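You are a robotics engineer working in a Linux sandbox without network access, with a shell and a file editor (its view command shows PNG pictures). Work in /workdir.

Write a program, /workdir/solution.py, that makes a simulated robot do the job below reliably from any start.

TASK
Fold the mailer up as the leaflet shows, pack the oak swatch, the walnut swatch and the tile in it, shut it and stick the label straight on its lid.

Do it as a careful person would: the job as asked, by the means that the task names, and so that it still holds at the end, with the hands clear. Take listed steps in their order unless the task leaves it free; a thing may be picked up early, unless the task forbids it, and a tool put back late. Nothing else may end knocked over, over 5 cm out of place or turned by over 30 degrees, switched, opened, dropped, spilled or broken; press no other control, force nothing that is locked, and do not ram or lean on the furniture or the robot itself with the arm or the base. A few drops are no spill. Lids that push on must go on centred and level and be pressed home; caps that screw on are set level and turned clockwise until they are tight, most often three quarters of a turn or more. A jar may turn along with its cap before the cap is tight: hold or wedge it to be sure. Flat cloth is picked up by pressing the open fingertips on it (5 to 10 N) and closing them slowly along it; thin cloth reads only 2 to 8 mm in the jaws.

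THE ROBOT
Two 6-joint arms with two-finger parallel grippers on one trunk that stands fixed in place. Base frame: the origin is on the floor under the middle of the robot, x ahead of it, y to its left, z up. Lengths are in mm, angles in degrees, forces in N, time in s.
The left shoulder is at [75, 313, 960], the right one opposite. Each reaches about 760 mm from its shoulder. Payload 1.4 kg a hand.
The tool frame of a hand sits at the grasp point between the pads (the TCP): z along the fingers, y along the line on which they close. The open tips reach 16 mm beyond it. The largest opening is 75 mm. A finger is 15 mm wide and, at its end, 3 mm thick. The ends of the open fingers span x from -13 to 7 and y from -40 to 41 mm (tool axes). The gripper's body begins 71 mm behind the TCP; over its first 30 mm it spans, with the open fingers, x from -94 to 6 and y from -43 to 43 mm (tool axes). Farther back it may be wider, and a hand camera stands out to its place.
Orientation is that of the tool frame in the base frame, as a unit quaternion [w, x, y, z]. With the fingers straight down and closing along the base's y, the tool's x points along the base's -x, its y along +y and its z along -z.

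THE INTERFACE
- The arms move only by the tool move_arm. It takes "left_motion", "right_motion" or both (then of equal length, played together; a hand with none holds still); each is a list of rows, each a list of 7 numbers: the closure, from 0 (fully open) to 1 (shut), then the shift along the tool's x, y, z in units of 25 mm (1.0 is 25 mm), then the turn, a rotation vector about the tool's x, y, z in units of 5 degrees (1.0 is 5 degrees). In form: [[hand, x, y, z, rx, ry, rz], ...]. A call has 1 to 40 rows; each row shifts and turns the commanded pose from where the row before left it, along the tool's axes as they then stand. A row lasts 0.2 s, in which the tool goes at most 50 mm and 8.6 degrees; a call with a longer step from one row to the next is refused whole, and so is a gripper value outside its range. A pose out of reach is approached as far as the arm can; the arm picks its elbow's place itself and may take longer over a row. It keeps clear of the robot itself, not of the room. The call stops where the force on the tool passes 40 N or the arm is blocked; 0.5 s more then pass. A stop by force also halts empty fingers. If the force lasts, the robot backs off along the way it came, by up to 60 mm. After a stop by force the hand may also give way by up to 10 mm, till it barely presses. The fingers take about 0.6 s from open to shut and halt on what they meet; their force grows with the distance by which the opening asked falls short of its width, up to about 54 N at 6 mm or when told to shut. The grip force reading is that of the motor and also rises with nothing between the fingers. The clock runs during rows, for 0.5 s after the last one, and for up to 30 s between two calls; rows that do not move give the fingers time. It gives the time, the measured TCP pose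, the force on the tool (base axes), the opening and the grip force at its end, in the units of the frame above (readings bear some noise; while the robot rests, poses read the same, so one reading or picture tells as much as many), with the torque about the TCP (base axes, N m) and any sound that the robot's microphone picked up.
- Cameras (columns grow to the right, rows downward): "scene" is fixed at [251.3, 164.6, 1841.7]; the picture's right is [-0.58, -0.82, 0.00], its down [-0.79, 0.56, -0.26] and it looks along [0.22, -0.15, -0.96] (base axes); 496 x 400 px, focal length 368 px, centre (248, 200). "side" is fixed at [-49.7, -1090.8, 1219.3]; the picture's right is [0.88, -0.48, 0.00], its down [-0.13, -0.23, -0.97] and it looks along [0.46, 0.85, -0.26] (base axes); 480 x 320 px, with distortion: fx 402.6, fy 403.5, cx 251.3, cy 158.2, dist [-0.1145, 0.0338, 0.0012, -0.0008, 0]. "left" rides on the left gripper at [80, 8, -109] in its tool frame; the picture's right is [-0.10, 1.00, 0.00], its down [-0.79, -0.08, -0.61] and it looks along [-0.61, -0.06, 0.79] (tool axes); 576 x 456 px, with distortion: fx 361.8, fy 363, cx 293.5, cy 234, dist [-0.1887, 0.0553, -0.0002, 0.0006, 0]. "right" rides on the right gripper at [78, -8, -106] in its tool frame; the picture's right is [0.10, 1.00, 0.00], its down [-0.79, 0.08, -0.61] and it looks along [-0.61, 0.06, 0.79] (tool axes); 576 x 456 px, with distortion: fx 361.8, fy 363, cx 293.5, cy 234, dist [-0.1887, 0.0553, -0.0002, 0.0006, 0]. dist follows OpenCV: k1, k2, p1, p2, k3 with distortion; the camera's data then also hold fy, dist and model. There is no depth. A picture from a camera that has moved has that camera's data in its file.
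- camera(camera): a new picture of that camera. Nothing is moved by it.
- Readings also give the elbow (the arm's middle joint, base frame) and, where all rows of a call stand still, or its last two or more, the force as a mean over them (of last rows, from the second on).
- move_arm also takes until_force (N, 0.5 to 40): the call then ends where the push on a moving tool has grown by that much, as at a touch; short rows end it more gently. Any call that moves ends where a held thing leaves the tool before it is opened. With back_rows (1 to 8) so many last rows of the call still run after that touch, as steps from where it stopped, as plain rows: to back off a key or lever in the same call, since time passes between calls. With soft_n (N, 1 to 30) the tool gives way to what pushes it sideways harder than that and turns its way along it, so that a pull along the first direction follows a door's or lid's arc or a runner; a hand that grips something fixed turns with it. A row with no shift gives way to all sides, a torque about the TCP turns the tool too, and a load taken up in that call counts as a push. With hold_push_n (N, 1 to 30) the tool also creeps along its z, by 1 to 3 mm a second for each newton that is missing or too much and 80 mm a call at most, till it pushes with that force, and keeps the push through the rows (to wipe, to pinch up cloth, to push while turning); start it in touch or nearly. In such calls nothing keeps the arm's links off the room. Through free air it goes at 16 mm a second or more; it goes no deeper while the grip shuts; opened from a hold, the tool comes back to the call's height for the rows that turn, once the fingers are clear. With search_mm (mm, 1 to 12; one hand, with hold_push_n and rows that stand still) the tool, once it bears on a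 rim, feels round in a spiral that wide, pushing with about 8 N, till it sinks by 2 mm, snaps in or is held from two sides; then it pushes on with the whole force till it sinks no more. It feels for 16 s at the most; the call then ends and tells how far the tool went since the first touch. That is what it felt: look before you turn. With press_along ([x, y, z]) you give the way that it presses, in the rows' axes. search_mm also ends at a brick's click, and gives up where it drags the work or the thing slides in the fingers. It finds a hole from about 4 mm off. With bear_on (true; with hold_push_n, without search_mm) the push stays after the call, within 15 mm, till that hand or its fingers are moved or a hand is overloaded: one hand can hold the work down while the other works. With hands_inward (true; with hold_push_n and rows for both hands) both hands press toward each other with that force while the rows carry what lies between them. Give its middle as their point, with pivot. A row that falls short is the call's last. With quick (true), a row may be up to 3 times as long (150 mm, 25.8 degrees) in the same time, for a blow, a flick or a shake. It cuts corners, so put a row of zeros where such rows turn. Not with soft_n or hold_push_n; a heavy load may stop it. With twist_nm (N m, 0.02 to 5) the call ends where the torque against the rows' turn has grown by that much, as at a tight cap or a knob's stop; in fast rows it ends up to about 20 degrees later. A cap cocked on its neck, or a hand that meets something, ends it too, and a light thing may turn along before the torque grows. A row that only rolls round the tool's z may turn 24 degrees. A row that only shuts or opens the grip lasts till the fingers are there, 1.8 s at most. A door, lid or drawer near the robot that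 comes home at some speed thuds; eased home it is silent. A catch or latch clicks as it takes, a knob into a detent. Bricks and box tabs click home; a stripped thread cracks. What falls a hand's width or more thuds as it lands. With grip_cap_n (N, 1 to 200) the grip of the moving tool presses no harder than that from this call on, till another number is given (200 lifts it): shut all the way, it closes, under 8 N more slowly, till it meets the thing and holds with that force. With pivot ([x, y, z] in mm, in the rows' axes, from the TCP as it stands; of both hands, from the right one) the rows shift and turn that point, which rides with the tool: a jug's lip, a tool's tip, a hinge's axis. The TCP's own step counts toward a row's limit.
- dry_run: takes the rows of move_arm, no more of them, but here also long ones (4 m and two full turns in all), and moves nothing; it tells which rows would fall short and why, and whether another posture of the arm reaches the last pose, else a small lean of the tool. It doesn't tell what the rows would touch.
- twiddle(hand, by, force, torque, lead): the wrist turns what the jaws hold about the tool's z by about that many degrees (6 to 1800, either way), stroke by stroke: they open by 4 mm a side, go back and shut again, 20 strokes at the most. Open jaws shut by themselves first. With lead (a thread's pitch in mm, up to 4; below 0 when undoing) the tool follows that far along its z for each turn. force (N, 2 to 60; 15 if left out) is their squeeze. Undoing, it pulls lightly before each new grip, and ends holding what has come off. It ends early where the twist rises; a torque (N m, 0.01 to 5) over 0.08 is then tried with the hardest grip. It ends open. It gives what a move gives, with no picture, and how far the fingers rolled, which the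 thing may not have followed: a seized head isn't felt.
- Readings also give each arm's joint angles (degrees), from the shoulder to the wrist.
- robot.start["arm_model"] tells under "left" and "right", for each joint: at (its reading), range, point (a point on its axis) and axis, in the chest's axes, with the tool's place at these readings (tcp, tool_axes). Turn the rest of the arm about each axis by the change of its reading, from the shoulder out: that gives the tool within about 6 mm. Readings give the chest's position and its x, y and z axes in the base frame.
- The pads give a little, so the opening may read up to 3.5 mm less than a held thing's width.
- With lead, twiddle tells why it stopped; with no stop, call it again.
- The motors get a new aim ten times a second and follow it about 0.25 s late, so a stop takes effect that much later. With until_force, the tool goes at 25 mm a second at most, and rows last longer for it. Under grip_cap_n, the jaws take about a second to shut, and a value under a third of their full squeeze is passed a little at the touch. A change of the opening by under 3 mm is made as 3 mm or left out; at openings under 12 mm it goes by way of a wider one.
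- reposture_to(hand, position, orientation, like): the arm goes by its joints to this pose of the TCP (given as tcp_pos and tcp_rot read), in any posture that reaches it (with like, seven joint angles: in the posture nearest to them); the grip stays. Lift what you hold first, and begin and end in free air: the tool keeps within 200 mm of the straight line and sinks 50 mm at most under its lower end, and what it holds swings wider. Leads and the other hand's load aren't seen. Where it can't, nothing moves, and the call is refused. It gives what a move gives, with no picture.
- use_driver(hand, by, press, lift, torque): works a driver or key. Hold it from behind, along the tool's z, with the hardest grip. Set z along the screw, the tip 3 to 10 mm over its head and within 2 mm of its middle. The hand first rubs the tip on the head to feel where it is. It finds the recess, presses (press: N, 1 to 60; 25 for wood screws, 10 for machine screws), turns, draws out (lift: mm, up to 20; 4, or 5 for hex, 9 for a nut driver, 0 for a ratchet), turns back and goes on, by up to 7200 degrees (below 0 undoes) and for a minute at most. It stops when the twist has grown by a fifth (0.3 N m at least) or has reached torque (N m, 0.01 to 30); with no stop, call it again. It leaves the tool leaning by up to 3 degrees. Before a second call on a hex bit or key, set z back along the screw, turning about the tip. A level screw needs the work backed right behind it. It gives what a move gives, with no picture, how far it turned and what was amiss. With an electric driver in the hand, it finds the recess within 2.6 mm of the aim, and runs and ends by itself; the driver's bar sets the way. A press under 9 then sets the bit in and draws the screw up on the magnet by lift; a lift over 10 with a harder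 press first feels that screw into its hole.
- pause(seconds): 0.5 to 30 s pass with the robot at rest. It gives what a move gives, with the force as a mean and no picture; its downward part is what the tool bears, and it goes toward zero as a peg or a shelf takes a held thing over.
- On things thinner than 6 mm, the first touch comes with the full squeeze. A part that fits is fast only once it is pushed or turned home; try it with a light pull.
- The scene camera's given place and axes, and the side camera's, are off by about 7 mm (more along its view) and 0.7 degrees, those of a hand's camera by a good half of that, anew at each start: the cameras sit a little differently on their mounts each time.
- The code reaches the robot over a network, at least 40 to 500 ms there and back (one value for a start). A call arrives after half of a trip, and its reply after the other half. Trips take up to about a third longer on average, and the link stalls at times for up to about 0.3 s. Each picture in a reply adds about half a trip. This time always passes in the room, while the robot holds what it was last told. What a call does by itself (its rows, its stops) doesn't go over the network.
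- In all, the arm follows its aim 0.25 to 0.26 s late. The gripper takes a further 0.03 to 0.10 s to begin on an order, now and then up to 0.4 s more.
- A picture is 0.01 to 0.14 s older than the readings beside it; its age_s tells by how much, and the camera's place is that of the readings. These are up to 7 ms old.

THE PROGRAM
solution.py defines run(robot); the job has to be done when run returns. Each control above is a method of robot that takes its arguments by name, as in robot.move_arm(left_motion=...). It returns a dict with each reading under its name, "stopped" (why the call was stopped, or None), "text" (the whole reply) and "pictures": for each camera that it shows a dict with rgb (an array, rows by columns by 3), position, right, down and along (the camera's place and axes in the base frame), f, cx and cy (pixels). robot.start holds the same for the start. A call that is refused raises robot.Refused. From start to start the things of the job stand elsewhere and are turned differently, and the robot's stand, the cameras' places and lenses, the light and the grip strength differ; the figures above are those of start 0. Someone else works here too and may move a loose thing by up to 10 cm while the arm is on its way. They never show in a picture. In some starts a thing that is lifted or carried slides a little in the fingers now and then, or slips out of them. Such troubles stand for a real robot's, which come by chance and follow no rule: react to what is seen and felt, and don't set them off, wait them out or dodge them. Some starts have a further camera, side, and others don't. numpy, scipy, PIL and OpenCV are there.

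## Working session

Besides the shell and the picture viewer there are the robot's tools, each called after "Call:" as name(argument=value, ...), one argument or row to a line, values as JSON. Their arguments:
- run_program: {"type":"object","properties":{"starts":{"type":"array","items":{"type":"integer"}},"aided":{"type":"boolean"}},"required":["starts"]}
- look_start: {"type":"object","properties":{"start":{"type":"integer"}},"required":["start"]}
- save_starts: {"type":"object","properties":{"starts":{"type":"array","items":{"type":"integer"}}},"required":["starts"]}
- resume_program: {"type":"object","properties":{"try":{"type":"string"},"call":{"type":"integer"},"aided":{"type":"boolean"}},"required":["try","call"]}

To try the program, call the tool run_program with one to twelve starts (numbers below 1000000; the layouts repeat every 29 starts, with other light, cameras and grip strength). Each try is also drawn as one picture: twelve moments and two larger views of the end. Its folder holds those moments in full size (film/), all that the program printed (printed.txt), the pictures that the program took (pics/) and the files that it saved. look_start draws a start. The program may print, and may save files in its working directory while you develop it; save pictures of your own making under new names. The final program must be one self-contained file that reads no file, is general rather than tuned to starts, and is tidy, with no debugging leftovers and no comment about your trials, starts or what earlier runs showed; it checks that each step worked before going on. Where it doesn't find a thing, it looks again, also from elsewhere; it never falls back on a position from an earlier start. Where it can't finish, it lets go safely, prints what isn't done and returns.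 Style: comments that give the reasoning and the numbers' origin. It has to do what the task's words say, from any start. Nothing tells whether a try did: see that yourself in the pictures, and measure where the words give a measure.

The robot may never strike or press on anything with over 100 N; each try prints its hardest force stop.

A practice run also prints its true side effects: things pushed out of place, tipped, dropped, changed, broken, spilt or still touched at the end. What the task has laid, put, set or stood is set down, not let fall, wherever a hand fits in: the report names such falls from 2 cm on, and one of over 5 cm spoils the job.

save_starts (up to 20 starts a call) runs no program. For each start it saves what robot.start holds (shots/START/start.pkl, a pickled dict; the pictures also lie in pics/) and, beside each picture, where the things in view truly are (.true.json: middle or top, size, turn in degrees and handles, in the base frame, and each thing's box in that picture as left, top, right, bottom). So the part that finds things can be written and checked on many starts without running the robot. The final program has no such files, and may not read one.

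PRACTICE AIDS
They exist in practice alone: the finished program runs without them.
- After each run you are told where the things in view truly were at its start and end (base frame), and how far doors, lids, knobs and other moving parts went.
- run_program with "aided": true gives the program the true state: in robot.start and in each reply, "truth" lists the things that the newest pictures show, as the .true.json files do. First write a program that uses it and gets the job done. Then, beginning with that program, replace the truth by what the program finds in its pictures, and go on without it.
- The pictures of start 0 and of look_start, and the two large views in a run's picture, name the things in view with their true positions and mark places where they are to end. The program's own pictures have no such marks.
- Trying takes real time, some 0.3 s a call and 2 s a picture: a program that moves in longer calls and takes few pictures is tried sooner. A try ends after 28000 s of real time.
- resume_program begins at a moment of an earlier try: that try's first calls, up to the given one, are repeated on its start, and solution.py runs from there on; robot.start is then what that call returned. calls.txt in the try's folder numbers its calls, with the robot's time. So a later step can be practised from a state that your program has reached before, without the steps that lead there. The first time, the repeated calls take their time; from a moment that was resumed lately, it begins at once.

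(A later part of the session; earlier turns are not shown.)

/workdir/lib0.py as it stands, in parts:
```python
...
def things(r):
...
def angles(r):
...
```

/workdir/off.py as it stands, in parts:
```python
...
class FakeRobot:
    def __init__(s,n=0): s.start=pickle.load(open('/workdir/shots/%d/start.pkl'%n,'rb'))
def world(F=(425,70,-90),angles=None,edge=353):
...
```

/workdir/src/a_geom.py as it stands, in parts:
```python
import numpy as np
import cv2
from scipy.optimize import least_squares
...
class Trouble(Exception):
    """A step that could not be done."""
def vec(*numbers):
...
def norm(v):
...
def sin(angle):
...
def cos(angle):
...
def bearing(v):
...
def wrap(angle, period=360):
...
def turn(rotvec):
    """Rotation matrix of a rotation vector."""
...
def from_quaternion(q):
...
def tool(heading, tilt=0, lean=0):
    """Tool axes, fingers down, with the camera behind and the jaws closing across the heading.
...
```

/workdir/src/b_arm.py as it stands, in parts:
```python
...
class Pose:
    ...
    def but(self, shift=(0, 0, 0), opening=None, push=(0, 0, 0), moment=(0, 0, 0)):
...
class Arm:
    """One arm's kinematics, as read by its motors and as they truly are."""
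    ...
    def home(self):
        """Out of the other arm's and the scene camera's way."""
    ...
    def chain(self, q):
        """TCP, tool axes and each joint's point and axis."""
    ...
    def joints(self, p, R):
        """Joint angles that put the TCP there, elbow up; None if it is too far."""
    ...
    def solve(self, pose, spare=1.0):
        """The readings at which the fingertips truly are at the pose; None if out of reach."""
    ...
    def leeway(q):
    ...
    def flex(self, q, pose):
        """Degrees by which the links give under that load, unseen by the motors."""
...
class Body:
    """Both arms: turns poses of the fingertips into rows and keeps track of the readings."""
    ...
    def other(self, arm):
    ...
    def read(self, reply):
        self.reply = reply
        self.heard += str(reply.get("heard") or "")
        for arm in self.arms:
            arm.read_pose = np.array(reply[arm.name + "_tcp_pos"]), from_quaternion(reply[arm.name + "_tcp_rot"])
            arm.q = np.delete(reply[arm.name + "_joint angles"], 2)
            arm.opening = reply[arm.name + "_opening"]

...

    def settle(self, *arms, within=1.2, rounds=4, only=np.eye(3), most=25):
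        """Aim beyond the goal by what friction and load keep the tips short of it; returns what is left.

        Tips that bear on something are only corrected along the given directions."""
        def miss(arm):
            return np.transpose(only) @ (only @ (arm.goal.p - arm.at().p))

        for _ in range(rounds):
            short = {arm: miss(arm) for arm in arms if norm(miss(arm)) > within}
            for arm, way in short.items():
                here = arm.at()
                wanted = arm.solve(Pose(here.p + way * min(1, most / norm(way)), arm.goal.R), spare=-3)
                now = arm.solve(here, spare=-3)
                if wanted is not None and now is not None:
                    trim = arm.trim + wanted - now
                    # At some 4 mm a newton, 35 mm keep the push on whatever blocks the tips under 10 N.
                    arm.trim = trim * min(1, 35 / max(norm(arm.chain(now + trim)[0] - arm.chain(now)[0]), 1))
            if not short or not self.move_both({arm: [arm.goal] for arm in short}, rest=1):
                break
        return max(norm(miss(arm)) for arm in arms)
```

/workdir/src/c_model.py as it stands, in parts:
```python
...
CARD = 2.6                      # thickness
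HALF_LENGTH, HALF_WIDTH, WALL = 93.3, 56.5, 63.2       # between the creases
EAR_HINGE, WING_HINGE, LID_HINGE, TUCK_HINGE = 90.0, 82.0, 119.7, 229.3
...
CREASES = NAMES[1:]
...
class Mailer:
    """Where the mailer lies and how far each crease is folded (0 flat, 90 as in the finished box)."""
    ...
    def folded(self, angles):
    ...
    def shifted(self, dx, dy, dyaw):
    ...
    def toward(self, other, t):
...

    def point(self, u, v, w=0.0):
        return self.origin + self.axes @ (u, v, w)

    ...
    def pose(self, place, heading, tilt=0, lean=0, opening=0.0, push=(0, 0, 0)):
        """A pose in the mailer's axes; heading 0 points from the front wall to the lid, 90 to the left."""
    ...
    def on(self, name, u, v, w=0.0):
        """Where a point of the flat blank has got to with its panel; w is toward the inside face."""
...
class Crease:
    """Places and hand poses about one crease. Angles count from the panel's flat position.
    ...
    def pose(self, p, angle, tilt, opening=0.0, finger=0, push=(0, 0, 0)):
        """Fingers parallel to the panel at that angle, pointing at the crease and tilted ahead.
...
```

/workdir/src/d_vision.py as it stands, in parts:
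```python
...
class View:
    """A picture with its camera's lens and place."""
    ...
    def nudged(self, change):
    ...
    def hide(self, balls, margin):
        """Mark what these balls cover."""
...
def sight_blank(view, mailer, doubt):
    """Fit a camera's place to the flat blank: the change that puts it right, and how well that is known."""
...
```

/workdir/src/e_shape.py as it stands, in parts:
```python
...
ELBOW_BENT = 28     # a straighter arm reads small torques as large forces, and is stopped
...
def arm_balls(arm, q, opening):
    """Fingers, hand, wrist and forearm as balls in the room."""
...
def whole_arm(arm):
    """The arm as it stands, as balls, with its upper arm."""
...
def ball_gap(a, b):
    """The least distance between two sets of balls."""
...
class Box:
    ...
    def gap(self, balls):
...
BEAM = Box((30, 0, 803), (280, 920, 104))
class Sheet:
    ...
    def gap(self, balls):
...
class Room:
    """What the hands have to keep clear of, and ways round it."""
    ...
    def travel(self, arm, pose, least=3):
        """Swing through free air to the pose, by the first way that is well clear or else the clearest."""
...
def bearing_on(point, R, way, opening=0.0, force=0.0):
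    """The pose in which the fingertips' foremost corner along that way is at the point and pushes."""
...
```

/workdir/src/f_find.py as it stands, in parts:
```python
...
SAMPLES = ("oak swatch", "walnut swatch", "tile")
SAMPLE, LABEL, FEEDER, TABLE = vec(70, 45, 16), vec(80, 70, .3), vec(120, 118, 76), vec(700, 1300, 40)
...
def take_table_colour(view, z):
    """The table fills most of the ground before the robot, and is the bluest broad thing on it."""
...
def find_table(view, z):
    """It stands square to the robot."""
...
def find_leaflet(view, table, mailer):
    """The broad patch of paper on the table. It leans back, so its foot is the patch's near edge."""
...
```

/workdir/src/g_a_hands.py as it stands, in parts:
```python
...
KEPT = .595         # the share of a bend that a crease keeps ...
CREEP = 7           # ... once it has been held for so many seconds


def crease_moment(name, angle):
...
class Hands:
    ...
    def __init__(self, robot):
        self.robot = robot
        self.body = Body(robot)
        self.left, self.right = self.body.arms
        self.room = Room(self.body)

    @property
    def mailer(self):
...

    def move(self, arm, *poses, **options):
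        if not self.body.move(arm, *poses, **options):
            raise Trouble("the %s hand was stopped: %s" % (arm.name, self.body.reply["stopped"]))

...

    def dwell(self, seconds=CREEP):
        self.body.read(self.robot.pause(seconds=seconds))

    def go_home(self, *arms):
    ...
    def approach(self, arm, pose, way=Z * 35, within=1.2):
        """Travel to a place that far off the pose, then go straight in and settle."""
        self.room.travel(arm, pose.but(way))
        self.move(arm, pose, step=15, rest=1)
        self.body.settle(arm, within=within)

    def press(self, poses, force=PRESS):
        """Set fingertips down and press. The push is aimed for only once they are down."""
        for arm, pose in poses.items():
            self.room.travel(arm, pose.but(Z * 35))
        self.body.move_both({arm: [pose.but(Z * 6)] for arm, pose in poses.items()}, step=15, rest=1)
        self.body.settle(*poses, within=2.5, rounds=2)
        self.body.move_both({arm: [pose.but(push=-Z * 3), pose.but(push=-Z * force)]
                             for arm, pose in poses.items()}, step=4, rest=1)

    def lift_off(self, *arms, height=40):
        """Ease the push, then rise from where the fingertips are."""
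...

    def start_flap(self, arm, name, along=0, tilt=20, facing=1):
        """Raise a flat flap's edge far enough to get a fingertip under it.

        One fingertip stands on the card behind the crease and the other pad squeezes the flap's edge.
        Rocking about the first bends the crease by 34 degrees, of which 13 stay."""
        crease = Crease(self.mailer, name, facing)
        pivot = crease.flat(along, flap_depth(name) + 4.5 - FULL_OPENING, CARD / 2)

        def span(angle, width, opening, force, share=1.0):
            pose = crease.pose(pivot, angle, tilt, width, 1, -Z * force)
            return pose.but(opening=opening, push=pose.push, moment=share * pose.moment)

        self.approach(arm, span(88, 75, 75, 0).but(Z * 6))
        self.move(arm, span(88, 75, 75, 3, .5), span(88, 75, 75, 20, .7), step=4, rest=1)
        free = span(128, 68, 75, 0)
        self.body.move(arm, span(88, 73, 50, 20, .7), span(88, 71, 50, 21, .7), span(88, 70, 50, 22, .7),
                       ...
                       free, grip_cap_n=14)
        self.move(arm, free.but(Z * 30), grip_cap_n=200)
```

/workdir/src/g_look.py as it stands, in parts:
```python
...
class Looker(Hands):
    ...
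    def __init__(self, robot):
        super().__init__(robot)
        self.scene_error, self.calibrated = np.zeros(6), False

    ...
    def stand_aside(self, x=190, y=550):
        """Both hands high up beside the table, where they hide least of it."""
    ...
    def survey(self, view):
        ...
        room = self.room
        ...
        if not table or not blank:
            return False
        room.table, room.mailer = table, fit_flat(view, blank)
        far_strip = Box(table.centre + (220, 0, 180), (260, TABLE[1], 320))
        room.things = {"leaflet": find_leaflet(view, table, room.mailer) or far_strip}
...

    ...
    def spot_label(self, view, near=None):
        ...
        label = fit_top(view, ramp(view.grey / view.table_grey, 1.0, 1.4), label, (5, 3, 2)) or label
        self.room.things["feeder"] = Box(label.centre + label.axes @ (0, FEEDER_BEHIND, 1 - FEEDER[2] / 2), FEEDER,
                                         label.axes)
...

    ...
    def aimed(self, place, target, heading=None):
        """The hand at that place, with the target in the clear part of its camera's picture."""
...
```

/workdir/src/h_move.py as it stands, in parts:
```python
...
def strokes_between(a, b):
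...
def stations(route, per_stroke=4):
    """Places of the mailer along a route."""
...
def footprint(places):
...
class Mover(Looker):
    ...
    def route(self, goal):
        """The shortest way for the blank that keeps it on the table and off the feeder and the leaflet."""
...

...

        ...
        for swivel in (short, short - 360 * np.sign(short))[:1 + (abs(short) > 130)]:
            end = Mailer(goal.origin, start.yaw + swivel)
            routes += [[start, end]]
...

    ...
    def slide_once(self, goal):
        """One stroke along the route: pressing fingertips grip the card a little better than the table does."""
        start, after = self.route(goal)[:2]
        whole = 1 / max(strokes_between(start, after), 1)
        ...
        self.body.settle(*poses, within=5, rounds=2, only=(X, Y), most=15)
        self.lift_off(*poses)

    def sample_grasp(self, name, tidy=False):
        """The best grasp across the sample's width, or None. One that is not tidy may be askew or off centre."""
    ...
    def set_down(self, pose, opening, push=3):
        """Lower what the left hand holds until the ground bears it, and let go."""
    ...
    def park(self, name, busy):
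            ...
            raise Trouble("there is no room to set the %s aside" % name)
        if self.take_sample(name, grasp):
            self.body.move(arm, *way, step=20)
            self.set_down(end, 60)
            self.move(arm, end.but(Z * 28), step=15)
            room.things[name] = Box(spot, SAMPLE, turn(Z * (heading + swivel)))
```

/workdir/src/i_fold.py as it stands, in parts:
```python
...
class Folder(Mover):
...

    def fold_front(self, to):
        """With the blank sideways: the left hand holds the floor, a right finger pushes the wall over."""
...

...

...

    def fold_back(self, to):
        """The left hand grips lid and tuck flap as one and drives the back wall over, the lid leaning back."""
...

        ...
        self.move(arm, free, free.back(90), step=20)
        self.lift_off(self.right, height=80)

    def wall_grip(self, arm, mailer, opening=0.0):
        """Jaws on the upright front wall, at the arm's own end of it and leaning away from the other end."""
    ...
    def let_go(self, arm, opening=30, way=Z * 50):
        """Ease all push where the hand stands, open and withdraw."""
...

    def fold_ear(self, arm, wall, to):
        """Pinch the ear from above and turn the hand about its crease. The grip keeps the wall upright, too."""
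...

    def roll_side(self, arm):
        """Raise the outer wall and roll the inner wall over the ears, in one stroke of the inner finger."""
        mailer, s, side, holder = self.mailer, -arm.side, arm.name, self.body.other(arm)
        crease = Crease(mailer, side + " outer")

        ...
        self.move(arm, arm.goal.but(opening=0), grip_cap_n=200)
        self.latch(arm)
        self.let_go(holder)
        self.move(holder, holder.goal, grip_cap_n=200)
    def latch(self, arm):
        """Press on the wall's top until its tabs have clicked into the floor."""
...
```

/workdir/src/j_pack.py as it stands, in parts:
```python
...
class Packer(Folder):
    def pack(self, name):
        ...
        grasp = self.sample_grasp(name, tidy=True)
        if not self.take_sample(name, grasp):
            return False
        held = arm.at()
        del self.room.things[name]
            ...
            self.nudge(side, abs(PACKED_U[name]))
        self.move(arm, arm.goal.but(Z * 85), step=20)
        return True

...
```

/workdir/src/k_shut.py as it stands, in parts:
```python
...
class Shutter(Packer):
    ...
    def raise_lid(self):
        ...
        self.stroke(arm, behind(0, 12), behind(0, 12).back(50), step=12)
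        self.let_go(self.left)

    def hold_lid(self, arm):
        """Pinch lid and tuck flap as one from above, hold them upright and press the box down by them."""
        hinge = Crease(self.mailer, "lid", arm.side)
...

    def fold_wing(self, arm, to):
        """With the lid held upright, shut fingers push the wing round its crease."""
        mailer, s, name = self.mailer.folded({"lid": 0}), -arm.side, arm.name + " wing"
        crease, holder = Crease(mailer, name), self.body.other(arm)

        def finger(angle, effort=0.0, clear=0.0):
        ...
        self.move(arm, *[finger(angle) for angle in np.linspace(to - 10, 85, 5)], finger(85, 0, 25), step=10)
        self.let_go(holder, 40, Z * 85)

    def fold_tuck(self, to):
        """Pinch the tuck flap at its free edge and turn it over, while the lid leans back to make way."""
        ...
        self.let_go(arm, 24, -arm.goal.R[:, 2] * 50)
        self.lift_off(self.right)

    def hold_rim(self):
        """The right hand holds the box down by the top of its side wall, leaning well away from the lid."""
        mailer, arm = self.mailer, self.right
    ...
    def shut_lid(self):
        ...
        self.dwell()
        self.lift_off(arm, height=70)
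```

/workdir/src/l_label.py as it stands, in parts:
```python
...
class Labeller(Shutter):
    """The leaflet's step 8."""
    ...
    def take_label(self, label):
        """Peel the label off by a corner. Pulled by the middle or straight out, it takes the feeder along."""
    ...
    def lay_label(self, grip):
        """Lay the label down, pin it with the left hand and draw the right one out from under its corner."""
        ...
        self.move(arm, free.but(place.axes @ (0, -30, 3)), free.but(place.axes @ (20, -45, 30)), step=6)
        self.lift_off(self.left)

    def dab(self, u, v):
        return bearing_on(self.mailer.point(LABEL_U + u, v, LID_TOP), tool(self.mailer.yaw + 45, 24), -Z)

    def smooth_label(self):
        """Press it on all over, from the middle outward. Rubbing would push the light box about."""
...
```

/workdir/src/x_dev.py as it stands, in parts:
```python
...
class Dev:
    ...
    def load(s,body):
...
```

```bash
cd /workdir && python3 - <<'E'
import json,numpy as np,pickle
from off import *
rows={}
for n in range(29):
    T={}
    for k in (n,n+29):
        for f in glob.glob('shots/%d/pics/000_*.true.json'%k):
            for t in json.load(open(f))['things']: T[t['name']]=t
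    es=[]
    for k in (n,n+29):
        if k>48: continue
        r=FakeRobot(k); b=Body(r); v=View(r.start['pictures']['scene'])
        for a in b.arms: v.hide(whole_arm(a),10)
        take_table_colour(v,740); tb=find_table(v,740); m=T['mailer']; M0=Mailer((*m['centre'][:2],740),m['yaw'])
        fit=sight_blank(v,M0,3*v.doubt)
        if fit: v=v.nudged(fit[0]); tb=find_table(v,740)
        lf=find_leaflet(v,tb,M0); es.append((bool(fit),tb,lf))
    _,tb,lf=max(es,key=lambda e:e[0]-e[2].half[1]/1e4)
    rows[n]=dict(T=T,table=(tb.centre,2*tb.half,tb.axes),leaflet=(lf.centre,2*lf.half,lf.axes))
    f=lambda k:'%4d %4d %4d'%(*T[k]['centre'][:2],T[k]['yaw']) if k in T else 'none'
    print('%2d e%d'%(n,tb.centre[0]-350),'M',f('mailer'),' lab',f('label'),' |',*[f(k)+' |' for k in SAMPLES])
pickle.dump(rows,open('cache/layouts.pkl','wb'))
E
```

```text
 0 e346 M  438   -3  -88  lab  642 -330 -105  |  640  194  129 |  683  360   10 |  446  298   61 |
 1 e246 M  424  -99  -68  lab  449 -402  -83  |  461  358   -6 |  573  182 -166 |  471  241   11 |
 2 e246 M  415   -8  -42  lab  303 -319  -69  |  325  371 -124 |  479  374   68 |  629  421  128 |
 3 e290 M  475   71 -113  lab  528 -403  -82  |  419  481    9 |  462  373   73 |  657  246 -176 |
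 4 e194 M  488  -71   48  lab  301 -338  -86  |  540  180 -146 |  460  264  175 |  311  367    3 |
 5 e346 M  451  137  -77  lab  578 -208  -95  |  485  422   10 |  492  577  -60 |  644  392  -66 |
 6 e198 M  353  -87  -90  lab  459 -435  -99  |  472  144  164 |  390  321   22 |  452  429  110 |
 7 e246 M  376  -58 -121  lab  475 -475  -83  |  353  210   81 |  332  355  -31 |  530  293   12 |
 8 e246 M  418  -44  106  lab  540 -312  -86  |  356  430   83 |  443  360 -114 |  631  407  109 |
 9 e346 M  488  -27 -120  lab  530 -372  -91  |  575  255  124 |  573  358  172 |  481  295 -107 |
10 e290 M  475  -44 -124  lab  541 -441 -106  |  687  201    2 |  526  241  177 |  435  189  -83 |
11 e190 M  397  -58  -65  lab  475 -320 -110  |  281  397    9 |  418  168  130 |  325  249   89 |
12 e290 M  493   40    1  lab  414 -345 -112  |  464  447  -60 |  648  288  157 |  624  456 -147 |
13 e342 M  452   55  -94  lab  460 -346 -114  |  575  270  112 |  538  493 -152 |  711  278  -43 |
14 e290 M  390   67  -92  lab  560 -291  -89  |  426  479  147 |  499  364 -135 |  622  300  101 |
15 e246 M  371  -40  -61  lab  463 -406  -91  |  418  350   59 |  384  219  112 |  675  314  -98 |
16 e290 M  474   91   67  lab  511 -264 -119  |  505  415  153 |  369  409  -29 |  648  264  135 |
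17 e290 M  515   12  109  lab  392 -387 -114  |  393  437  100 |  395  301  112 |  514  270 -173 |
18 e290 M  403   97  -92  lab  402 -348  -53  |  387  402   39 |  523  286   89 |  630  418   97 |
19 e342 M  522 -180  116  lab  461 -503 -106  |  438  378   52 |  510  253   30 |  693  138  113 |
20 e290 M  401  -29  -94  lab  597 -406  -77  |  449  415  103 |  531  188  163 |  554  315    1 |
21 e290 M  455  -24  -65  lab  584 -357 -106  |  634  306  -15 |  397  325  115 |  636  400   28 |
22 e290 M  446   17  -92  lab  570 -349  -77  |  395  412  103 |  376  301   10 |  484  297   77 |
23 e246 M  458 -124    7  lab  330 -382  -90  |  354  212   62 |  540  224  103 |  404  331  -85 |
24 e202 M  342  -80  -49  lab  459 -377  -92  |  268  284  -49 |  414  423  169 |  553  198   -3 |
25 e246 M  403   66 -112  lab  382 -307 -120  |  320  369   15 |  493  365  -89 |  608  337  166 |
26 e198 M  435  -36  161  lab  373 -480  -90  |  289  338   35 |  280  242   52 |  416  237   -6 |
27 e194 M  389  -92   65  lab  340 -345 -119  |  415  200 -157 |  430  313   47 |  291  223  -26 |
28 e190 M  332   24  -87  lab  395 -359  -64  |  568  296  144 |  284  295  113 |  292  408  107 |
```

```bash
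cd /workdir && cat > src/m_job.py <<'E'

# ---------------------------------------------------------------- the job

SIDE_PARTS = ("outer", "top", "inner")
LID_PARTS = ("lid", "tuck", "left wing", "right wing")


class Job(Labeller):
    """Looks, takes the first of the leaflet's steps that is still lacking, and looks again."""

    def __init__(self, robot):
        super().__init__(robot)
        self.tries = Counter()

    def places(self):
        """Where the mailer has to lie: sideways for its long walls, facing the robot for its ends, and for packing."""
        room = self.room
        return (Mailer((np.clip(room.edge + 55, 390, 415), 30, room.top), 0), Mailer((425, 70, room.top), -90),
                Mailer((420, 0, room.top), -90))

    def lacking(self):
        """The steps still to do: name, the mailer's place for it, the action and the creases that it bends."""
        angle, (sideways, facing, packing) = self.mailer.angles, self.places()
        left, right = self.body.arms
        if max(angle["left outer"], angle["right outer"]) < 45:
            if angle["front"] < STARTED:
                yield "lift the front wall's edge", sideways, lambda: self.start_flap(left, "front", 22, 25), ["front"]
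            if angle["front"] < 78:
                yield "fold up the front wall", sideways, self.fold_front, ["front"]
            if angle["back"] < 25 and angle["tuck"] < STARTED:
                yield "lift the tuck flap's edge", sideways, lambda: self.start_flap(left, "tuck"), ["tuck"]
            if angle["back"] < 70:
                yield "fold up the back wall", sideways, self.fold_back, ["back", "lid", "tuck"]
        for arm in (right, left):
            ears = ["%s %s ear" % (arm.name, wall) for wall in ("front", "back")]
            unfolded = [ear for ear in ears if angle[ear] < 74]
            if unfolded and angle[arm.name + " outer"] < 45:
                yield "fold in the %s ears" % arm.name, facing, partial(self.fold_ears, arm, unfolded), unfolded
        for arm in (left, right):
            outer, top, inner = parts = [arm.name + " " + part for part in SIDE_PARTS]
            if angle[outer] < 75 or angle[top] + angle[inner] < 150:
                yield "roll up the %s side wall" % arm.name, facing, partial(self.roll_side, arm), parts
        for name in SAMPLES:
            if name not in self.packed:
                yield "pack the " + name, packing, partial(self.pack, name), []
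        if angle["lid"] < 80:
            if angle["lid"] < -14:
                yield "raise the lid", packing, self.raise_lid, ["lid"]
            for arm in (left, right):
                wing = arm.name + " wing"
                if angle[wing] < 83:
                    yield "fold in the " + wing, packing, partial(self.fold_wing, arm), ["lid", wing]
            if angle["tuck"] < 62:
                yield "fold in the tuck flap", packing, self.fold_tuck, ["lid", "tuck"]
            yield "shut the lid", packing, self.shut_lid, ["lid", "tuck"]
        if not self.labelled:
            yield "stick on the label", None, self.stick_label, []

    def needed_ground(self, place):
        """Points of the table that the mailer and the hands will need from now on."""
        sideways, facing, packing = self.places()
        flat = self.mailer.angles["front"] < 60
        points = [footprint(stations(self.route(place) if flat else [self.mailer, self.mailer.nearest(place)]))]
        if place.yaw == sideways.yaw:
            points += [footprint([sideways]), [sideways.point(u, v, 8) for u in (-50, 0, 50) for v in (310, 340)]]
        if min(self.mailer.angles["left outer"], self.mailer.angles["right outer"]) < 45:
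            points += [footprint([facing]), [facing.point(u, v, 8) for u in (-260, -300) for v in (-50, 0, 50)]]
        return np.vstack(points + [[packing.point(u, v, 8) for u in (-140, -90) for v in (-60, 0, 60)]])

    def next_step(self):
        """The first lacking step, or what has to be put in place before it."""
        for name, place, action, creases in self.lacking():
            if place:
                astray = strokes_between(self.mailer, self.mailer.nearest(place)) > .2
                busy = self.needed_ground(place)
                for sample in set(SAMPLES) & set(self.room.things):
                    in_the_way = np.linalg.norm(busy - self.room.things[sample].centre, axis=1).min() < 55
                    if name.endswith(sample) and not self.sample_grasp(sample, tidy=True) or in_the_way and (
                            astray or not name.startswith("pack")):
                        return "set the %s aside" % sample, partial(self.park, sample, busy), []
                if astray and self.mailer.angles["front"] < 60:
                    return "slide the blank", partial(self.slide_once, place), []
                if astray:
                    return "carry the mailer", partial(self.carry, self.mailer.nearest(place)), []
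            return name, action, creases
        return None

    def work(self):
        self.get_bearings()
        while step := self.next_step():
            name, action, creases = step
            self.tries[name] += 1
            if self.tries[name] > (14 if name.startswith(("slide", "carry")) else 5):
                raise Trouble("could not " + name)
            try:
                action()
            except Trouble as trouble:
                print("%s: %s" % (name, trouble))
                self.withdraw()
            self.look(creases)
E
python3 - <<'E'
import re
def sub(p,*pairs):
    s=open(p).read()
    for a,b in zip(pairs[::2],pairs[1::2]):
        assert a in s,(p,a)
        s=s.replace(a,b)
    open(p,'w').write(s)
open('ed.py','w').write('''def sub(p,*pairs):
    p='/workdir/src/'+p if '/' not in p else p
    s=open(p).read()
    for a,b in zip(pairs[::2],pairs[1::2]):
        assert a in s,(p,a)
        s=s.replace(a,b)
    open(p,'w').write(s)
def cut(p,a,b,new):
    p='/workdir/src/'+p
    s=open(p).read(); i=s.index(a); k=s.index(b,i) if b else len(s)
    open(p,'w').write(s[:i]+new+s[k:])
''')
sub('src/a_geom.py','import numpy as np\n','from collections import Counter\nfrom functools import partial\n\nimport numpy as np\n')
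sub('src/c_model.py','''    def point(self, u''','''    def nearest(self, place):
        """That place, with its yaw counted the short way round from here."""
        return Mailer(place.origin, self.yaw + wrap(place.yaw - self.yaw), self.angles)

    def point(self, u''')
sub('src/g_a_hands.py','''CREEP = 7           # ... once it has been held for so many seconds
''','''CREEP = 7           # ... once it has been held for so many seconds
STARTED = 8         # degrees at which a fingertip gets under a flap
''','''        self.room = Room(self.body)
''','''        self.room = Room(self.body)
        self.packed, self.labelled = set(), False
''','''    def move(self, arm,''','''    def expect(self, angles):
        self.room.mailer = self.mailer.folded(angles)

    def move(self, arm,''','''        self.move(arm, free.but(Z * 30), grip_cap_n=200)
''','''        self.move(arm, free.but(Z * 30), grip_cap_n=200)
        self.expect({name: 14})
''')
sub('src/h_move.py','''        self.lift_off(*poses)
''','''        self.lift_off(*poses)
        self.room.mailer = start.toward(after, share)
''','''        start, after = self.route(goal)[:2]''','''        start, after = self.route(goal)[:2]''','Mailer(goal.origin, start.yaw + swivel)','Mailer(goal.origin, start.yaw + swivel, start.angles)')
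sub('src/i_fold.py','def fold_front(self, to):','def fold_front(self, to=148):','def fold_back(self, to):','def fold_back(self, to=148):',
'''        self.lift_off(self.left)

    def fold_back''','''        self.lift_off(self.left)
        self.expect({"front": KEPT * to})

    def fold_back''','''        self.lift_off(self.right, height=80)
''','''        self.lift_off(self.right, height=80)
        self.expect({"back": 83, "lid": -45, "tuck": 5})
''','''    def fold_ear(self, arm, wall, to):''','''    def fold_ears(self, arm, ears):
        """The other hand holds the blank down by the flat side wall at its own end."""
        holder = self.body.other(arm)
        self.press({holder: bearing_on(self.mailer.point(190 * arm.side, 0, CARD), tool(self.mailer.yaw + 90, 10), -Z)}, 12)
        for ear in ears:
            self.fold_ear(arm, ear.split()[1])
            self.expect({ear: 88})
        self.lift_off(holder)

    def fold_ear(self, arm, wall, to=148):''','''        self.latch(arm)
''','''        self.expect({side + " " + part: 90 for part in ("outer", "top", "inner")})
        self.latch(arm)
''')
sub('src/j_pack.py','''        self.move(arm, arm.goal.but(Z * 85), step=20)
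        return True''','''        self.move(arm, arm.goal.but(Z * 85), step=20)
        self.packed.add(name)''','''        if not self.take_sample(name, grasp):
            return False
''','''        self.take_sample(name, grasp)
''')
sub('src/h_move.py','''            return False
        return True
''','''            raise Trouble("the fingers missed the " + name)
''','''        if self.take_sample(name, grasp):
            self.body.move(arm, *way, step=20)
            self.set_down(end, 60)
            self.move(arm, end.but(Z * 28), step=15)
            room.things[name] = Box(spot, SAMPLE, turn(Z * (heading + swivel)))''','''        self.take_sample(name, grasp)
        self.move(arm, *way, step=20)
        self.set_down(end, 60)
        self.move(arm, end.but(Z * 28), step=15)
        room.things[name] = Box(spot, SAMPLE, turn(Z * (box.yaw + swivel)))''')
sub('src/k_shut.py','''        self.let_go(self.left)

    def hold_lid''','''        self.let_go(self.left)
        self.expect({"lid": -3})

    def hold_lid''','def fold_wing(self, arm, to):','def fold_wing(self, arm, to=157):','def fold_tuck(self, to):','def fold_tuck(self, to=140):',
'''        self.let_go(holder, 40, Z * 85)
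''','''        self.let_go(holder, 40, Z * 85)
        self.expect({name: KEPT * to, "lid": -2})
''','''        self.lift_off(self.right)

    def hold_rim''','''        self.lift_off(self.right)
        self.expect({"tuck": KEPT * to, "lid": -3})

    def hold_rim''','''        self.lift_off(arm, height=70)''','''        self.lift_off(arm, height=70)
        self.expect({"lid": 90, "tuck": 90})''')
open('src/l_label.py','a').write('''
    def stick_label(self):
        grip = self.take_label(self.label)
        self.lay_label(grip)
        self.go_home(self.right)
        self.smooth_label()
        self.labelled = True
''')
sub('src/g_look.py','''        self.room.things["feeder"] =''','''        self.label = label
        self.room.things["feeder"] =''','''        self.scene_error, self.calibrated = np.zeros(6), False''','''        self.scene_error, self.calibrated, self.label = np.zeros(6), False, None''')
E
cat > mock2.py <<'E'
"""offline planning check on all layouts: perfect arms, steps do what they expect. usage: mock2.py [jitter] layouts..."""
from off import *
import traceback
from scipy.spatial.transform import Rotation as Rot
LAY=pickle.load(open('cache/layouts.pkl','rb'))
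class Robot:
    def __init__(s,n):
        s.start=pickle.load(open('/workdir/shots/%d/start.pkl'%n,'rb')); s.r=dict(s.start); s.arms={k:Arm(k) for k in('left','right')}
        s.pose={k:(np.array(s.r[k+'_tcp_pos']),from_quaternion(s.r[k+'_tcp_rot'])) for k in s.arms}; s.t=0
    def move_arm(s,left_motion=None,right_motion=None,**o):
        for k,m in(('left',left_motion),('right',right_motion)):
            if not m: continue
            p,R=s.pose[k]
            for r in m:
                r=np.array(r); assert np.linalg.norm(r[1:4])*25<=50 and np.linalg.norm(r[4:])*5<=8.6
                p=p+R@r[1:4]*25; R=R@turn(r[4:]*5)
            s.pose[k]=p,R; q=s.arms[k].joints(p,R); s.r[k+'_tcp_pos']=p; s.r[k+'_tcp_rot']=np.roll(Rot.from_matrix(R).as_quat(),1); s.r[k+'_joint angles']=np.insert(q,2,0); s.r[k+'_opening']=75*(1-r[0])
        return dict(s.r,stopped=None)
    def pause(s,seconds): return dict(s.r,stopped=None)
Body.settle=lambda *a,**k:0
play=Body.play
def logged(b,tracks,rest=0,**o):
    j=b.job; r=play(b,tracks,rest,**o)
    for a in tracks:
        q=a.solve(a.goal,-9); a.keep=q+a.flex(q,a.goal)
    for a in b.arms:
        if hasattr(a,'keep'): a.q=a.keep; a.read_pose=a.chain(a.q)[:2]
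    def warn(k,w,lim):
        if w<lim: j.warn[j.cur,k]=min(j.warn.get((j.cur,k),99),w)
    for a,t in tracks.items():
        o2=b.other(a); ob=arm_balls(o2,o2.joints(*o2.aim),o2.opening)
        for q,op in t[::-2]:
            B=arm_balls(a,q,op); warn(a.name[0]+' self',min(BEAM.gap(B[:-6])+15,ball_gap(B,ob)),8); warn(a.name[0]+' lee',a.leeway(q),2); warn(a.name[0]+' elbow',q[2]-ELBOW_BENT,0)
            for k,box in (j.room.things.items() if j.room.table else ()):
                if not j.cur.endswith(k) and not (k in j.cur) and not('label' in j.cur and k=='feeder'): warn(a.name[0]+' '+k[:6],box.gap(B),8)
    return r
Body.play=logged
class J(Job):
    def get_bearings(s):
        d=LAY[s.n]; T=d['T']; o=vec(-10,0,0); r=s.room; s.stand_aside()
        r.table=Box(d['table'][0]+o,*d['table'][1:]); r.things={'leaflet':Box(d['leaflet'][0]+o,*d['leaflet'][1:])}
        r.mailer=Mailer(vec(*T['mailer']['centre'][:2],740)+o,T['mailer']['yaw']); A=turn(Z*T['label']['yaw']); s.label=Box(T['label']['centre']+o,LABEL,A)
        r.things['feeder']=Box(s.label.centre+A@(0,48,-37),FEEDER,A)
        for k in SAMPLES: r.things[k]=Box(T[k]['centre']+o,SAMPLE,turn(Z*T[k]['yaw']))
        s.go_home(*s.body.arms); s.look([])
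    def look(s,creases):
        if JIT and s.cur.startswith(('slide','carry')): s.room.mailer=s.mailer.shifted(*s.rng.uniform(-1,1,3)*(12,12,5.5))
        s.cur='look'; s.go_looking()
    def next_step(s):
        st=Job.next_step(s); s.cur=st[0] if st else ''; s.seq.append(s.cur); return st
    def withdraw(s): raise
    def check_still(s,*a,**k): pass
    def take_sample(s,name,pose): s.approach(s.left,pose,Z*28); s.move(s.left,pose.but(opening=0)); return pose
exec(open('mock_extra.py').read())
JIT=int(sys.argv[1])
for n in [int(a) for a in sys.argv[2:]] or range(29):
    j=J(Robot(n)); j.n=n; j.body.job=j; j.warn={}; j.cur='start'; j.seq=[]; j.rng=np.random.default_rng(n+100*JIT); t0=time.time(); res='ok'
    try: j.work()
    except Trouble as e: res='FAIL '+j.cur+': '+str(e)+' @'+traceback.extract_tb(e.__traceback__)[-2].name
    c=Counter(x.split()[0] for x in j.seq)
    print(n,res,'park%d slide%d carry%d'%(c['set'],c['slide'],c['carry']),'; '.join('%s/%s %.0f'%(a.replace('the ','').replace('fold ','')[:16],b,w) for (a,b),w in j.warn.items()),flush=True)
E
echo > mock_extra.py
cat >> src/g_look.py <<'E'

    def go_looking(self):
        """Both hands to where they see the mailer from either side and leave it in the scene camera's view."""
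        for arm in self.body.arms:
            self.room.travel(arm, self.aimed(vec(330, 260 * arm.side, 980), self.mailer.point(0, 15, 30)))
E
cat > mk2.sh <<'E'
#!/bin/bash
# mock all layouts on two processes
cd /workdir; export OMP_NUM_THREADS=1 OPENBLAS_NUM_THREADS=1; j=$1; shift; L=(${@:-$(seq 0 28)}); A=(); B=(); for i in ${!L[@]}; do if ((i%2)); then B+=(${L[i]}); else A+=(${L[i]}); fi; done
python3 mock2.py $j ${A[@]} > /tmp/a.txt 2>&1 & [ ${#B[@]} -gt 0 ] && python3 mock2.py $j ${B[@]} > /tmp/b.txt 2>&1 || echo -n > /tmp/b.txt.x; wait; [ ${#B[@]} -eq 0 ] && echo -n > /tmp/b.txt; cat /tmp/a.txt /tmp/b.txt | grep -v "^[a-z].*: " | sort -n -s | cut -c1-330
E
chmod +x mk2.sh; time ./mk2.sh 0
```

```text
0 FAIL fold in the right ears: the right hand can't reach [463.  10. 784.] @move park3 slide3 carry1 
1 FAIL fold in the right ears: the right hand can't reach [463.  10. 784.] @move park4 slide2 carry1 
2 FAIL fold in the right ears: the right hand can't reach [463.  10. 784.] @move park2 slide2 carry1 
3 FAIL set the tile aside: there is no room to set the tile aside @work park1 slide0 carry0 
4 FAIL fold in the right ears: the right hand can't reach [463.  10. 784.] @move park4 slide2 carry1 set tile aside/l self 5
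5 FAIL fold in the right ears: the right hand can't reach [463.  10. 784.] @move park1 slide3 carry1 
6 FAIL fold in the right ears: the right hand can't reach [463.  10. 784.] @move park3 slide3 carry1 
7 FAIL fold in the right ears: the right hand can't reach [463.  10. 784.] @move park4 slide4 carry1 
8 FAIL fold in the right ears: the right hand can't reach [463.  10. 784.] @move park1 slide4 carry1 
9 FAIL fold in the right ears: the right hand can't reach [463.  10. 784.] @move park2 slide4 carry1 
10 FAIL fold in the right ears: the right hand can't reach [463.  10. 784.] @move park5 slide4 carry1 set oak swatch a/l walnut 7
11 FAIL fold in the right ears: the right hand can't reach [463.  10. 784.] @move park3 slide2 carry1 
12 FAIL fold in the right ears: the right hand can't reach [463.  10. 784.] @move park1 slide1 carry1 
13 FAIL fold in the right ears: the right hand can't reach [463.  10. 784.] @move park1 slide3 carry1 
14 FAIL fold in the right ears: the right hand can't reach [463.  10. 784.] @move park3 slide3 carry1 
15 FAIL fold in the right ears: the right hand can't reach [463.  10. 784.] @move park3 slide2 carry1 
16 FAIL fold in the right ears: the right hand can't reach [463.  10. 784.] @move park3 slide2 carry1 
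17 FAIL fold in the right ears: the right hand can't reach [463.  10. 784.] @move park3 slide4 carry1 
18 FAIL fold in the right ears: the right hand can't reach [463.  10. 784.] @move park2 slide3 carry1 
19 FAIL fold in the right ears: the right hand can't reach [463.  10. 784.] @move park5 slide4 carry1 
20 FAIL fold in the right ears: the right hand can't reach [463.  10. 784.] @move park3 slide3 carry1 
21 FAIL fold in the right ears: the right hand can't reach [463.  10. 784.] @move park2 slide2 carry1 
22 FAIL fold in the right ears: the right hand can't reach [463.  10. 784.] @move park4 slide3 carry1 
23 FAIL fold in the right ears: the right hand can't reach [463.  10. 784.] @move park4 slide2 carry1 
24 FAIL fold in the right ears: the right hand can't reach [463.  10. 784.] @move park4 slide2 carry1 slide blank/l self 5
25 FAIL fold in the right ears: the right hand can't reach [463.  10. 784.] @move park3 slide4 carry1 
26 FAIL set the walnut swatch aside: there is no room to set the walnut swatch aside @work park2 slide0 carry0 
27 FAIL fold in the right ears: the right hand can't reach [463.  10. 784.] @move park4 slide2 carry1 
28 FAIL fold in the right ears: the right hand can't reach [463.  10. 784.] @move park3 slide3 carry1 
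real	2m2.315s
user	3m18.629s
sys	0m4.741s
```

```bash
cd /workdir && cat > t.py <<'E'
from off import *
j=world()
for F in((425,70,-90),(425,70,-84),(425,70,-96),(425,130,-90),(405,70,-90)):
 M=Mailer((F[0],F[1],740),F[2])
 for arm in (j.right,j.left):
  for wall in('front','back'):
    s=-arm.side; t,flip,tilt=(-1,0,5) if wall=='front' else (1,180,33); o=[]
    for angle in(0,30,60,90,120,148):
        along=vec(s*cos(angle),-t*sin(angle),0)
        P=M.pose(vec(s*EAR_HINGE,t*HALF_WIDTH,44)+35*along,bearing(along)-90+flip,tilt); q=arm.solve(P,-60)
        o.append('X' if q is None else '%.0f/%.0f/%.0f'%tuple(q[[2,3,5]]))
    print(F,arm.name[0],wall,*o)
E
python3 t.py; grep -h "fold_ear" runs/04[345]_start0/log.txt | sed -n '1,40p' | cut -c1-110 | head -30
```

```text
(425, 70, -90) r front 101/47/125 92/49/93 82/51/64 72/53/37 67/55/10 67/55/-14
(425, 70, -90) r back 81/37/-63 101/13/-28 106/6/4 97/17/36 74/45/71 19/90/104
(425, 70, -90) l front 119/39/104 111/39/74 103/40/46 98/41/20 96/41/-5 99/41/-29
(425, 70, -90) l back 89/45/-83 111/16/-47 123/-0/-12 121/2/20 107/21/55 85/50/89
(425, 70, -84) r front 98/48/117 88/50/86 78/52/57 69/54/30 64/56/4 66/55/-20
(425, 70, -84) r back 70/46/-70 94/18/-34 103/7/-2 97/15/29 75/40/64 29/81/97
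(425, 70, -84) l front 122/38/112 114/39/81 106/39/53 101/40/27 98/41/2 100/40/-22
(425, 70, -84) l back 97/37/-77 117/10/-40 126/-2/-6 122/3/26 107/25/62 83/54/96
(425, 70, -96) r front 104/47/133 95/48/101 85/50/71 75/52/43 69/54/17 67/54/-7
(425, 70, -96) r back 90/29/-56 106/8/-21 109/5/10 98/20/43 72/50/79 X
(425, 70, -96) l front 115/40/96 107/40/67 99/41/40 95/42/14 95/42/-11 98/41/-35
(425, 70, -96) l back 80/52/-90 105/21/-53 119/3/-18 120/1/14 108/18/48 86/45/82
(425, 130, -90) r front 88/53/132 78/55/100 65/58/70 51/63/42 40/67/15 39/68/-9
(425, 130, -90) r back 71/38/-56 91/15/-22 94/11/9 82/26/41 48/60/77 X
(425, 130, -90) l front 121/37/93 114/37/64 107/38/37 103/39/12 103/39/-13 107/38/-37
(425, 130, -90) l back 87/51/-93 111/21/-56 125/1/-21 127/-2/12 116/14/46 96/40/80
(405, 70, -90) r front 106/45/127 98/46/95 88/48/66 79/50/38 74/52/12 74/51/-12
(405, 70, -90) r back 88/33/-62 106/10/-27 111/4/5 102/16/38 79/44/73 40/80/106
(405, 70, -90) l front 124/37/105 116/37/75 109/38/47 104/39/22 102/39/-4 104/39/-27
(405, 70, -90) l back 96/41/-83 117/13/-46 128/-2/-12 126/1/21 112/20/56 90/48/90
#160 fold_ear r [118. -53.  50.] e[-5. -7.  6.] F[ 1. -2.  1.] o2 F~88 B~72 RFe=20 LFe=-37 RBe=-1 LBe=-1 lid~-
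#161 fold_ear r [ 61. -40.  50.] e[ 0. -2.  6.] F[-5.  5.  1.] o2 F=89 B~72 RFe=148 LFe=-37 RBe=-1 LBe=-1 Ro=1
#165 fold_ear r [ 89. -24.  48.] e[-1. -2.  4.] F[ 1. -2.  4.] o2 F=89 B~72 RFe=92 LFe=-37 RBe=-1 LBe=-1 Ro=1 
#174 fold_ear r [125.  58.  45.] e[0. 0. 1.] F[-0.  1.  0.] o2 F~89 B~72 RFe=88 LFe~-37 Ro=1 Lo=-5 Lt=1 Li=2 l
#175 fold_ear r [59. 38. 47.] e[-2. -0.  3.] F[-7.  5.  1.] o2 F~89 B=91 RFe=88 LFe~-37 RBe=148 lid=-43 tuck~9
#179 fold_ear r [89. 25. 45.] e[-1.  4.  1.] F[-2. -1.  4.] o2 F~89 B=91 RFe=88 LFe~-37 RBe=90 lid~-43 tuck~9 
#194 fold_ear l [-124.  -69.   43.] e[ 0. -8. -1.] F[ 1. -3.  2.] o2 F~89 B~76 RFe=88 LFe=-6 RBe=88 Ro=-5 Lo=1
#195 fold_ear l [-55. -40.  43.] e[ 5. -2. -1.] F[1. 0. 3.] o2 F=92 B=74 RFe=88 LFe=148 RBe=88 lid~-43 tuck~9 
#199 fold_ear l [-89. -22.  43.] e[ 1. -1. -1.] F[2. 0. 3.] o2 F=92 B~74 RFe=88 LFe=92 RBe=88 lid~-43 tuck~9 |
#207 fold_ear l [-124.   55.   48.] e[ 1. -2.  4.] F[-2.  1.  3.] o2 F~92 B~74 RFe=88 LFe=88 RBe~88 LBe=-3 Ro=
#208 fold_ear l [-58.  33.  49.] e[ 2. -5.  5.] F[-2. -2.  2.] o2 F~92 B=89 RFe~88 LFe=88 RBe=88 LBe=147 lid=-
#212 fold_ear l [-87.  26.  48.] e[3. 5. 4.] F[ 0. -2.  5.] o2 F~92 B=91 RFe~88 LFe=88 RBe=88 LBe=92 lid~-44 t
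```

```bash
cd /workdir && python3 - <<'E'
from ed import *
sub('a_geom.py','from collections import Counter\n','from collections import Counter\nfrom copy import copy\n')
sub('b_arm.py','''    def settle(self, *arms''','''    def pause(self, seconds):
        self.read(self.robot.pause(seconds=seconds))

    def settle(self, *arms''')
sub('g_a_hands.py','''    def dwell(self, seconds=CREEP):
        self.body.read(self.robot.pause(seconds=seconds))
''','''    def dwell(self):
        self.body.pause(CREEP)

    def travel(self, arm, pose):
        self.room.travel(arm, pose)
''','''        self.room.travel(arm, pose.but(way))''','''        self.travel(arm, pose.but(way))''','''            self.room.travel(arm, pose.but(Z * 35))''','''            self.travel(arm, pose.but(Z * 35))''',
'''    def start_flap(self, arm, name, along=0, tilt=20, facing=1):''','''    def start_flap(self, name, along=0, tilt=20):''','''        crease = Crease(self.mailer, name, facing)
''','''        arm, crease = self.left, Crease(self.mailer, name)
''')
sub('i_fold.py','''    def fold_ears(self, arm, ears):
        """The other hand holds the blank down by the flat side wall at its own end."""
        holder = self.body.other(arm)
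''','''    def fold_ears(self, side, ears):
        """The other hand holds the blank down by the flat side wall at its own end."""
        arm = getattr(self, side)
        holder = self.body.other(arm)
''','''    def roll_side(self, arm):''','''    def roll_side(self, side):''','''        mailer, s, side, holder = self.mailer, -arm.side, arm.name, self.body.other(arm)
''','''        mailer, arm = self.mailer, getattr(self, side)
        s, holder = -arm.side, self.body.other(arm)
''')
sub('k_shut.py','def fold_wing(self, arm, to=157):','def fold_wing(self, side, to=157):','''        mailer, s, name = self.mailer.folded({"lid": 0}), -arm.side, arm.name + " wing"
        crease, holder = Crease(mailer, name), self.body.other(arm)
''','''        mailer, arm, name = self.mailer.folded({"lid": 0}), getattr(self, side), side + " wing"
        s, crease, holder = -arm.side, Crease(mailer, name), self.body.other(arm)
''')
E
cat > src/m_job.py <<'E'

# ---------------------------------------------------------------- what is still to do

# name; the stage, which has its own place on the table; the method and its arguments; the creases that it bends
Step = namedtuple("Step", "name stage method arguments creases", defaults=((), ()))


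class Leaflet(Labeller):
    def lacking(self):
        """The leaflet's steps that the mailer still lacks, in their order."""
        angle = self.mailer.angles
        if max(angle["left outer"], angle["right outer"]) < 45:
            if angle["front"] < STARTED:
                yield Step("lift the front wall's edge", "walls", "start_flap", ("front", 22, 25), ["front"])
            if angle["front"] < 78:
                yield Step("fold up the front wall", "walls", "fold_front", (), ["front"])
            if angle["back"] < 25 and angle["tuck"] < STARTED:
                yield Step("lift the tuck flap's edge", "walls", "start_flap", ["tuck"], ["tuck"])
            if angle["back"] < 70:
                yield Step("fold up the back wall", "walls", "fold_back", (), ["back", "lid", "tuck"])
        for side in ("right", "left"):
            ears = [ear for ear in (side + " front ear", side + " back ear") if angle[ear] < 74]
            if ears and angle[side + " outer"] < 45:
                yield Step("fold in the %s ears" % side, "ends", "fold_ears", (side, ears), ears)
        for side in ("left", "right"):
            outer, top, inner = parts = [side + part for part in (" outer", " top", " inner")]
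            if angle[outer] < 75 or angle[top] + angle[inner] < 150:
                yield Step("roll up the %s side wall" % side, "ends", "roll_side", [side], parts)
        for name in SAMPLES:
            if name not in self.packed:
                yield Step("pack the " + name, "lid", "pack", [name])
        if angle["lid"] < 80:
            if angle["lid"] < -14:
                yield Step("raise the lid", "lid", "raise_lid", (), ["lid"])
            for side in ("left", "right"):
                if angle[side + " wing"] < 83:
                    yield Step("fold in the %s wing" % side, "lid", "fold_wing", [side], ["lid", side + " wing"])
            if angle["tuck"] < 62:
                yield Step("fold in the tuck flap", "lid", "fold_tuck", (), ["lid", "tuck"])
            yield Step("shut the lid", "lid", "shut_lid", (), ["lid", "tuck"])
        if not self.labelled:
            yield Step("stick on the label", "label", "stick_label")

    def perform(self, step):
        getattr(self, step.method)(*step.arguments)


class StillBody(Body):
    """Stands in for the arms: moves nothing, and notes the least margin of all the poses that it is given."""

    def __init__(self, body):
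        self.left, self.right = self.arms = [copy(arm) for arm in body.arms]
        self.room, self.least, self.heard = None, {}, ""

    def move(self, arm, *poses, **options):
        for pose in poses[::-2]:
            self.note(arm, pose)
        arm.q, arm.goal, arm.opening = arm.solve(poses[-1], spare=0), poses[-1], poses[-1].opening
        return True

    def note(self, arm, pose):
        margin = self.room.margin(arm, [pose], boxes=self.room.things)
        self.least[self.tag] = min(margin, self.least.get(self.tag, np.inf))
        if margin < -60:
            raise Trouble("out of reach")

    def move_both(self, goals, **options):
        return all([self.move(arm, *poses) for arm, poses in goals.items()])

    def settle(self, *arms, **options):
        return 0

    def pause(self, seconds):
        pass


class Rehearsal(Leaflet):
    """Goes through a stage in thought, with the mailer at some place."""

    def __init__(self, job, mailer):
        self.body, self.room = StillBody(job.body), copy(job.room)
        self.left, self.right = self.body.arms
        self.room.body, self.room.mailer, self.body.room = self.body, mailer, self.room
        self.room.things = {name: box for name, box in job.room.things.items() if name not in SAMPLES}
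        self.packed, self.labelled, self.label = set(SAMPLES), False, job.label

    def travel(self, arm, pose):
        self.body.move(arm, pose)

    def margin(self, stage):
        try:
            for step in [step for step in self.lacking() if step.stage == stage]:
                self.body.tag = step.name
                for arm in self.body.arms:
                    arm.q, arm.goal = arm.solve(arm.home()), arm.home()
                self.perform(step)
        except Trouble:
            return -np.inf
        return min(self.body.least.values(), default=np.inf)
E
sed -i 's/^from collections import Counter/from collections import Counter, namedtuple/' src/a_geom.py
cat > t.py <<'E'
from off import *
j=Labeller(FakeRobot()); r=j.room; r.table=Box((640,-15,720),(700,1300,40)); r.things={'leaflet':Box((1000,0,900),(250,450,320))}
A={'walls':{},'ends':{'front':88,'back':83,'lid':-45,'tuck':5}}
A['lid']={k:90 for k in CREASES}|{'lid':-50,'tuck':5,'left wing':0,'right wing':0}
st=sys.argv[1]; t0=time.time()
X_,Y_,W_={'walls':((380,400,420,440),(-10,30,70),(-10,0,10)),'ends':((390,410,430),(10,50,90,130),(-100,-90,-80,-70)),'lid':((400,420,440),(-40,0,40,80),(-100,-90,-80))}[st]
for w in W_:
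  for x in X_:
    o=[]
    for y in Y_:
        h=Rehearsal(j,Mailer((x,y,740),w,A[st])); m=h.margin(st); k=min(h.body.least,key=h.body.least.get); o.append('%4.0f %-14s'%(m,k.replace('the ','').replace('fold ','')[:14]))
    print(st,w,x,*o)
print(Y_,(time.time()-t0)/len(X_)/len(Y_)/len(W_))
E
export OMP_NUM_THREADS=1; python3 t.py walls > /tmp/a.txt & python3 t.py ends; wait; cat /tmp/a.txt; python3 t.py lid
```

```text
ends -100 390   16 in right ears     2 in right ears  -inf in right ears  -inf in right ears 
ends -100 410   24 in right ears     9 in right ears  -inf in right ears  -inf in right ears 
ends -100 430   28 in right ears  -inf in right ears  -inf in right ears  -inf in right ears 
ends -90 390   24 in left ears     29 in right ears     4 in right ears  -inf in right ears 
ends -90 410   30 in left ears     22 in right ears  -inf in right ears  -inf in right ears 
ends -90 430   24 in right ears    10 in right ears  -inf in right ears  -inf in right ears 
ends -80 390   20 roll up left s   17 roll up left s   12 in right ears  -inf in right ears 
ends -80 410   34 in left ears     22 in left ears     -7 in right ears  -inf in right ears 
ends -80 430   23 in left ears     14 roll up right  -inf in right ears  -inf in right ears 
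ends -70 390 -inf in left ears    -20 roll up left s  -20 roll up left s -inf in right ears 
ends -70 410 -inf in left ears     -0 roll up left s -inf in right ears  -inf in right ears 
ends -70 430 -inf in right ears  -inf in right ears  -inf in right ears  -inf in right ears 
(10, 50, 90, 130) 0.2990538974603017
walls -10 380   13 up back wall      9 up back wall      7 up back wall  
walls -10 400   14 up back wall     10 up back wall      7 up back wall  
walls -10 420   14 up back wall     11 up back wall      8 up back wall  
walls -10 440   15 up back wall     11 up back wall      8 up back wall  
walls 0 380   24 up back wall     21 up back wall     17 up back wall  
walls 0 400   22 lift front wal   22 up back wall     18 up back wall  
walls 0 420   12 lift front wal   22 up back wall     19 up back wall  
walls 0 440   -7 lift front wal   22 up front wall    20 up back wall  
walls 10 380   -6 lift tuck flap   -5 lift tuck flap   -4 lift tuck flap
walls 10 400    9 lift front wal   13 lift tuck flap   14 lift tuck flap
walls 10 420 -inf lift front wal   20 up front wall    20 up front wall 
walls 10 440 -inf lift front wal   13 lift front wal   19 up front wall 
(-10, 30, 70) 0.1994562678866916
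lid -100 400 -inf in right wing  -inf in right wing  -inf in left wing   -inf in left wing  
lid -100 420 -inf in right wing  -inf in right wing  -inf in left wing   -inf in left wing  
lid -100 440 -inf in left wing   -inf in left wing   -inf in left wing   -inf in left wing  
lid -90 400    5 shut lid         10 in right wing     9 in tuck flap   -inf in left wing  
lid -90 420 -inf in right wing     6 in left wing   -inf in left wing   -inf in left wing  
lid -90 440 -inf in left wing   -inf in left wing   -inf in left wing   -inf raise lid     
lid -80 400 -inf raise lid      -inf raise lid      -inf raise lid      -inf raise lid     
lid -80 420 -inf raise lid      -inf raise lid      -inf raise lid      -inf raise lid     
lid -80 440 -inf raise lid      -inf raise lid      -inf raise lid      -inf raise lid     
(-40, 0, 40, 80) 0.08597285879982842
```

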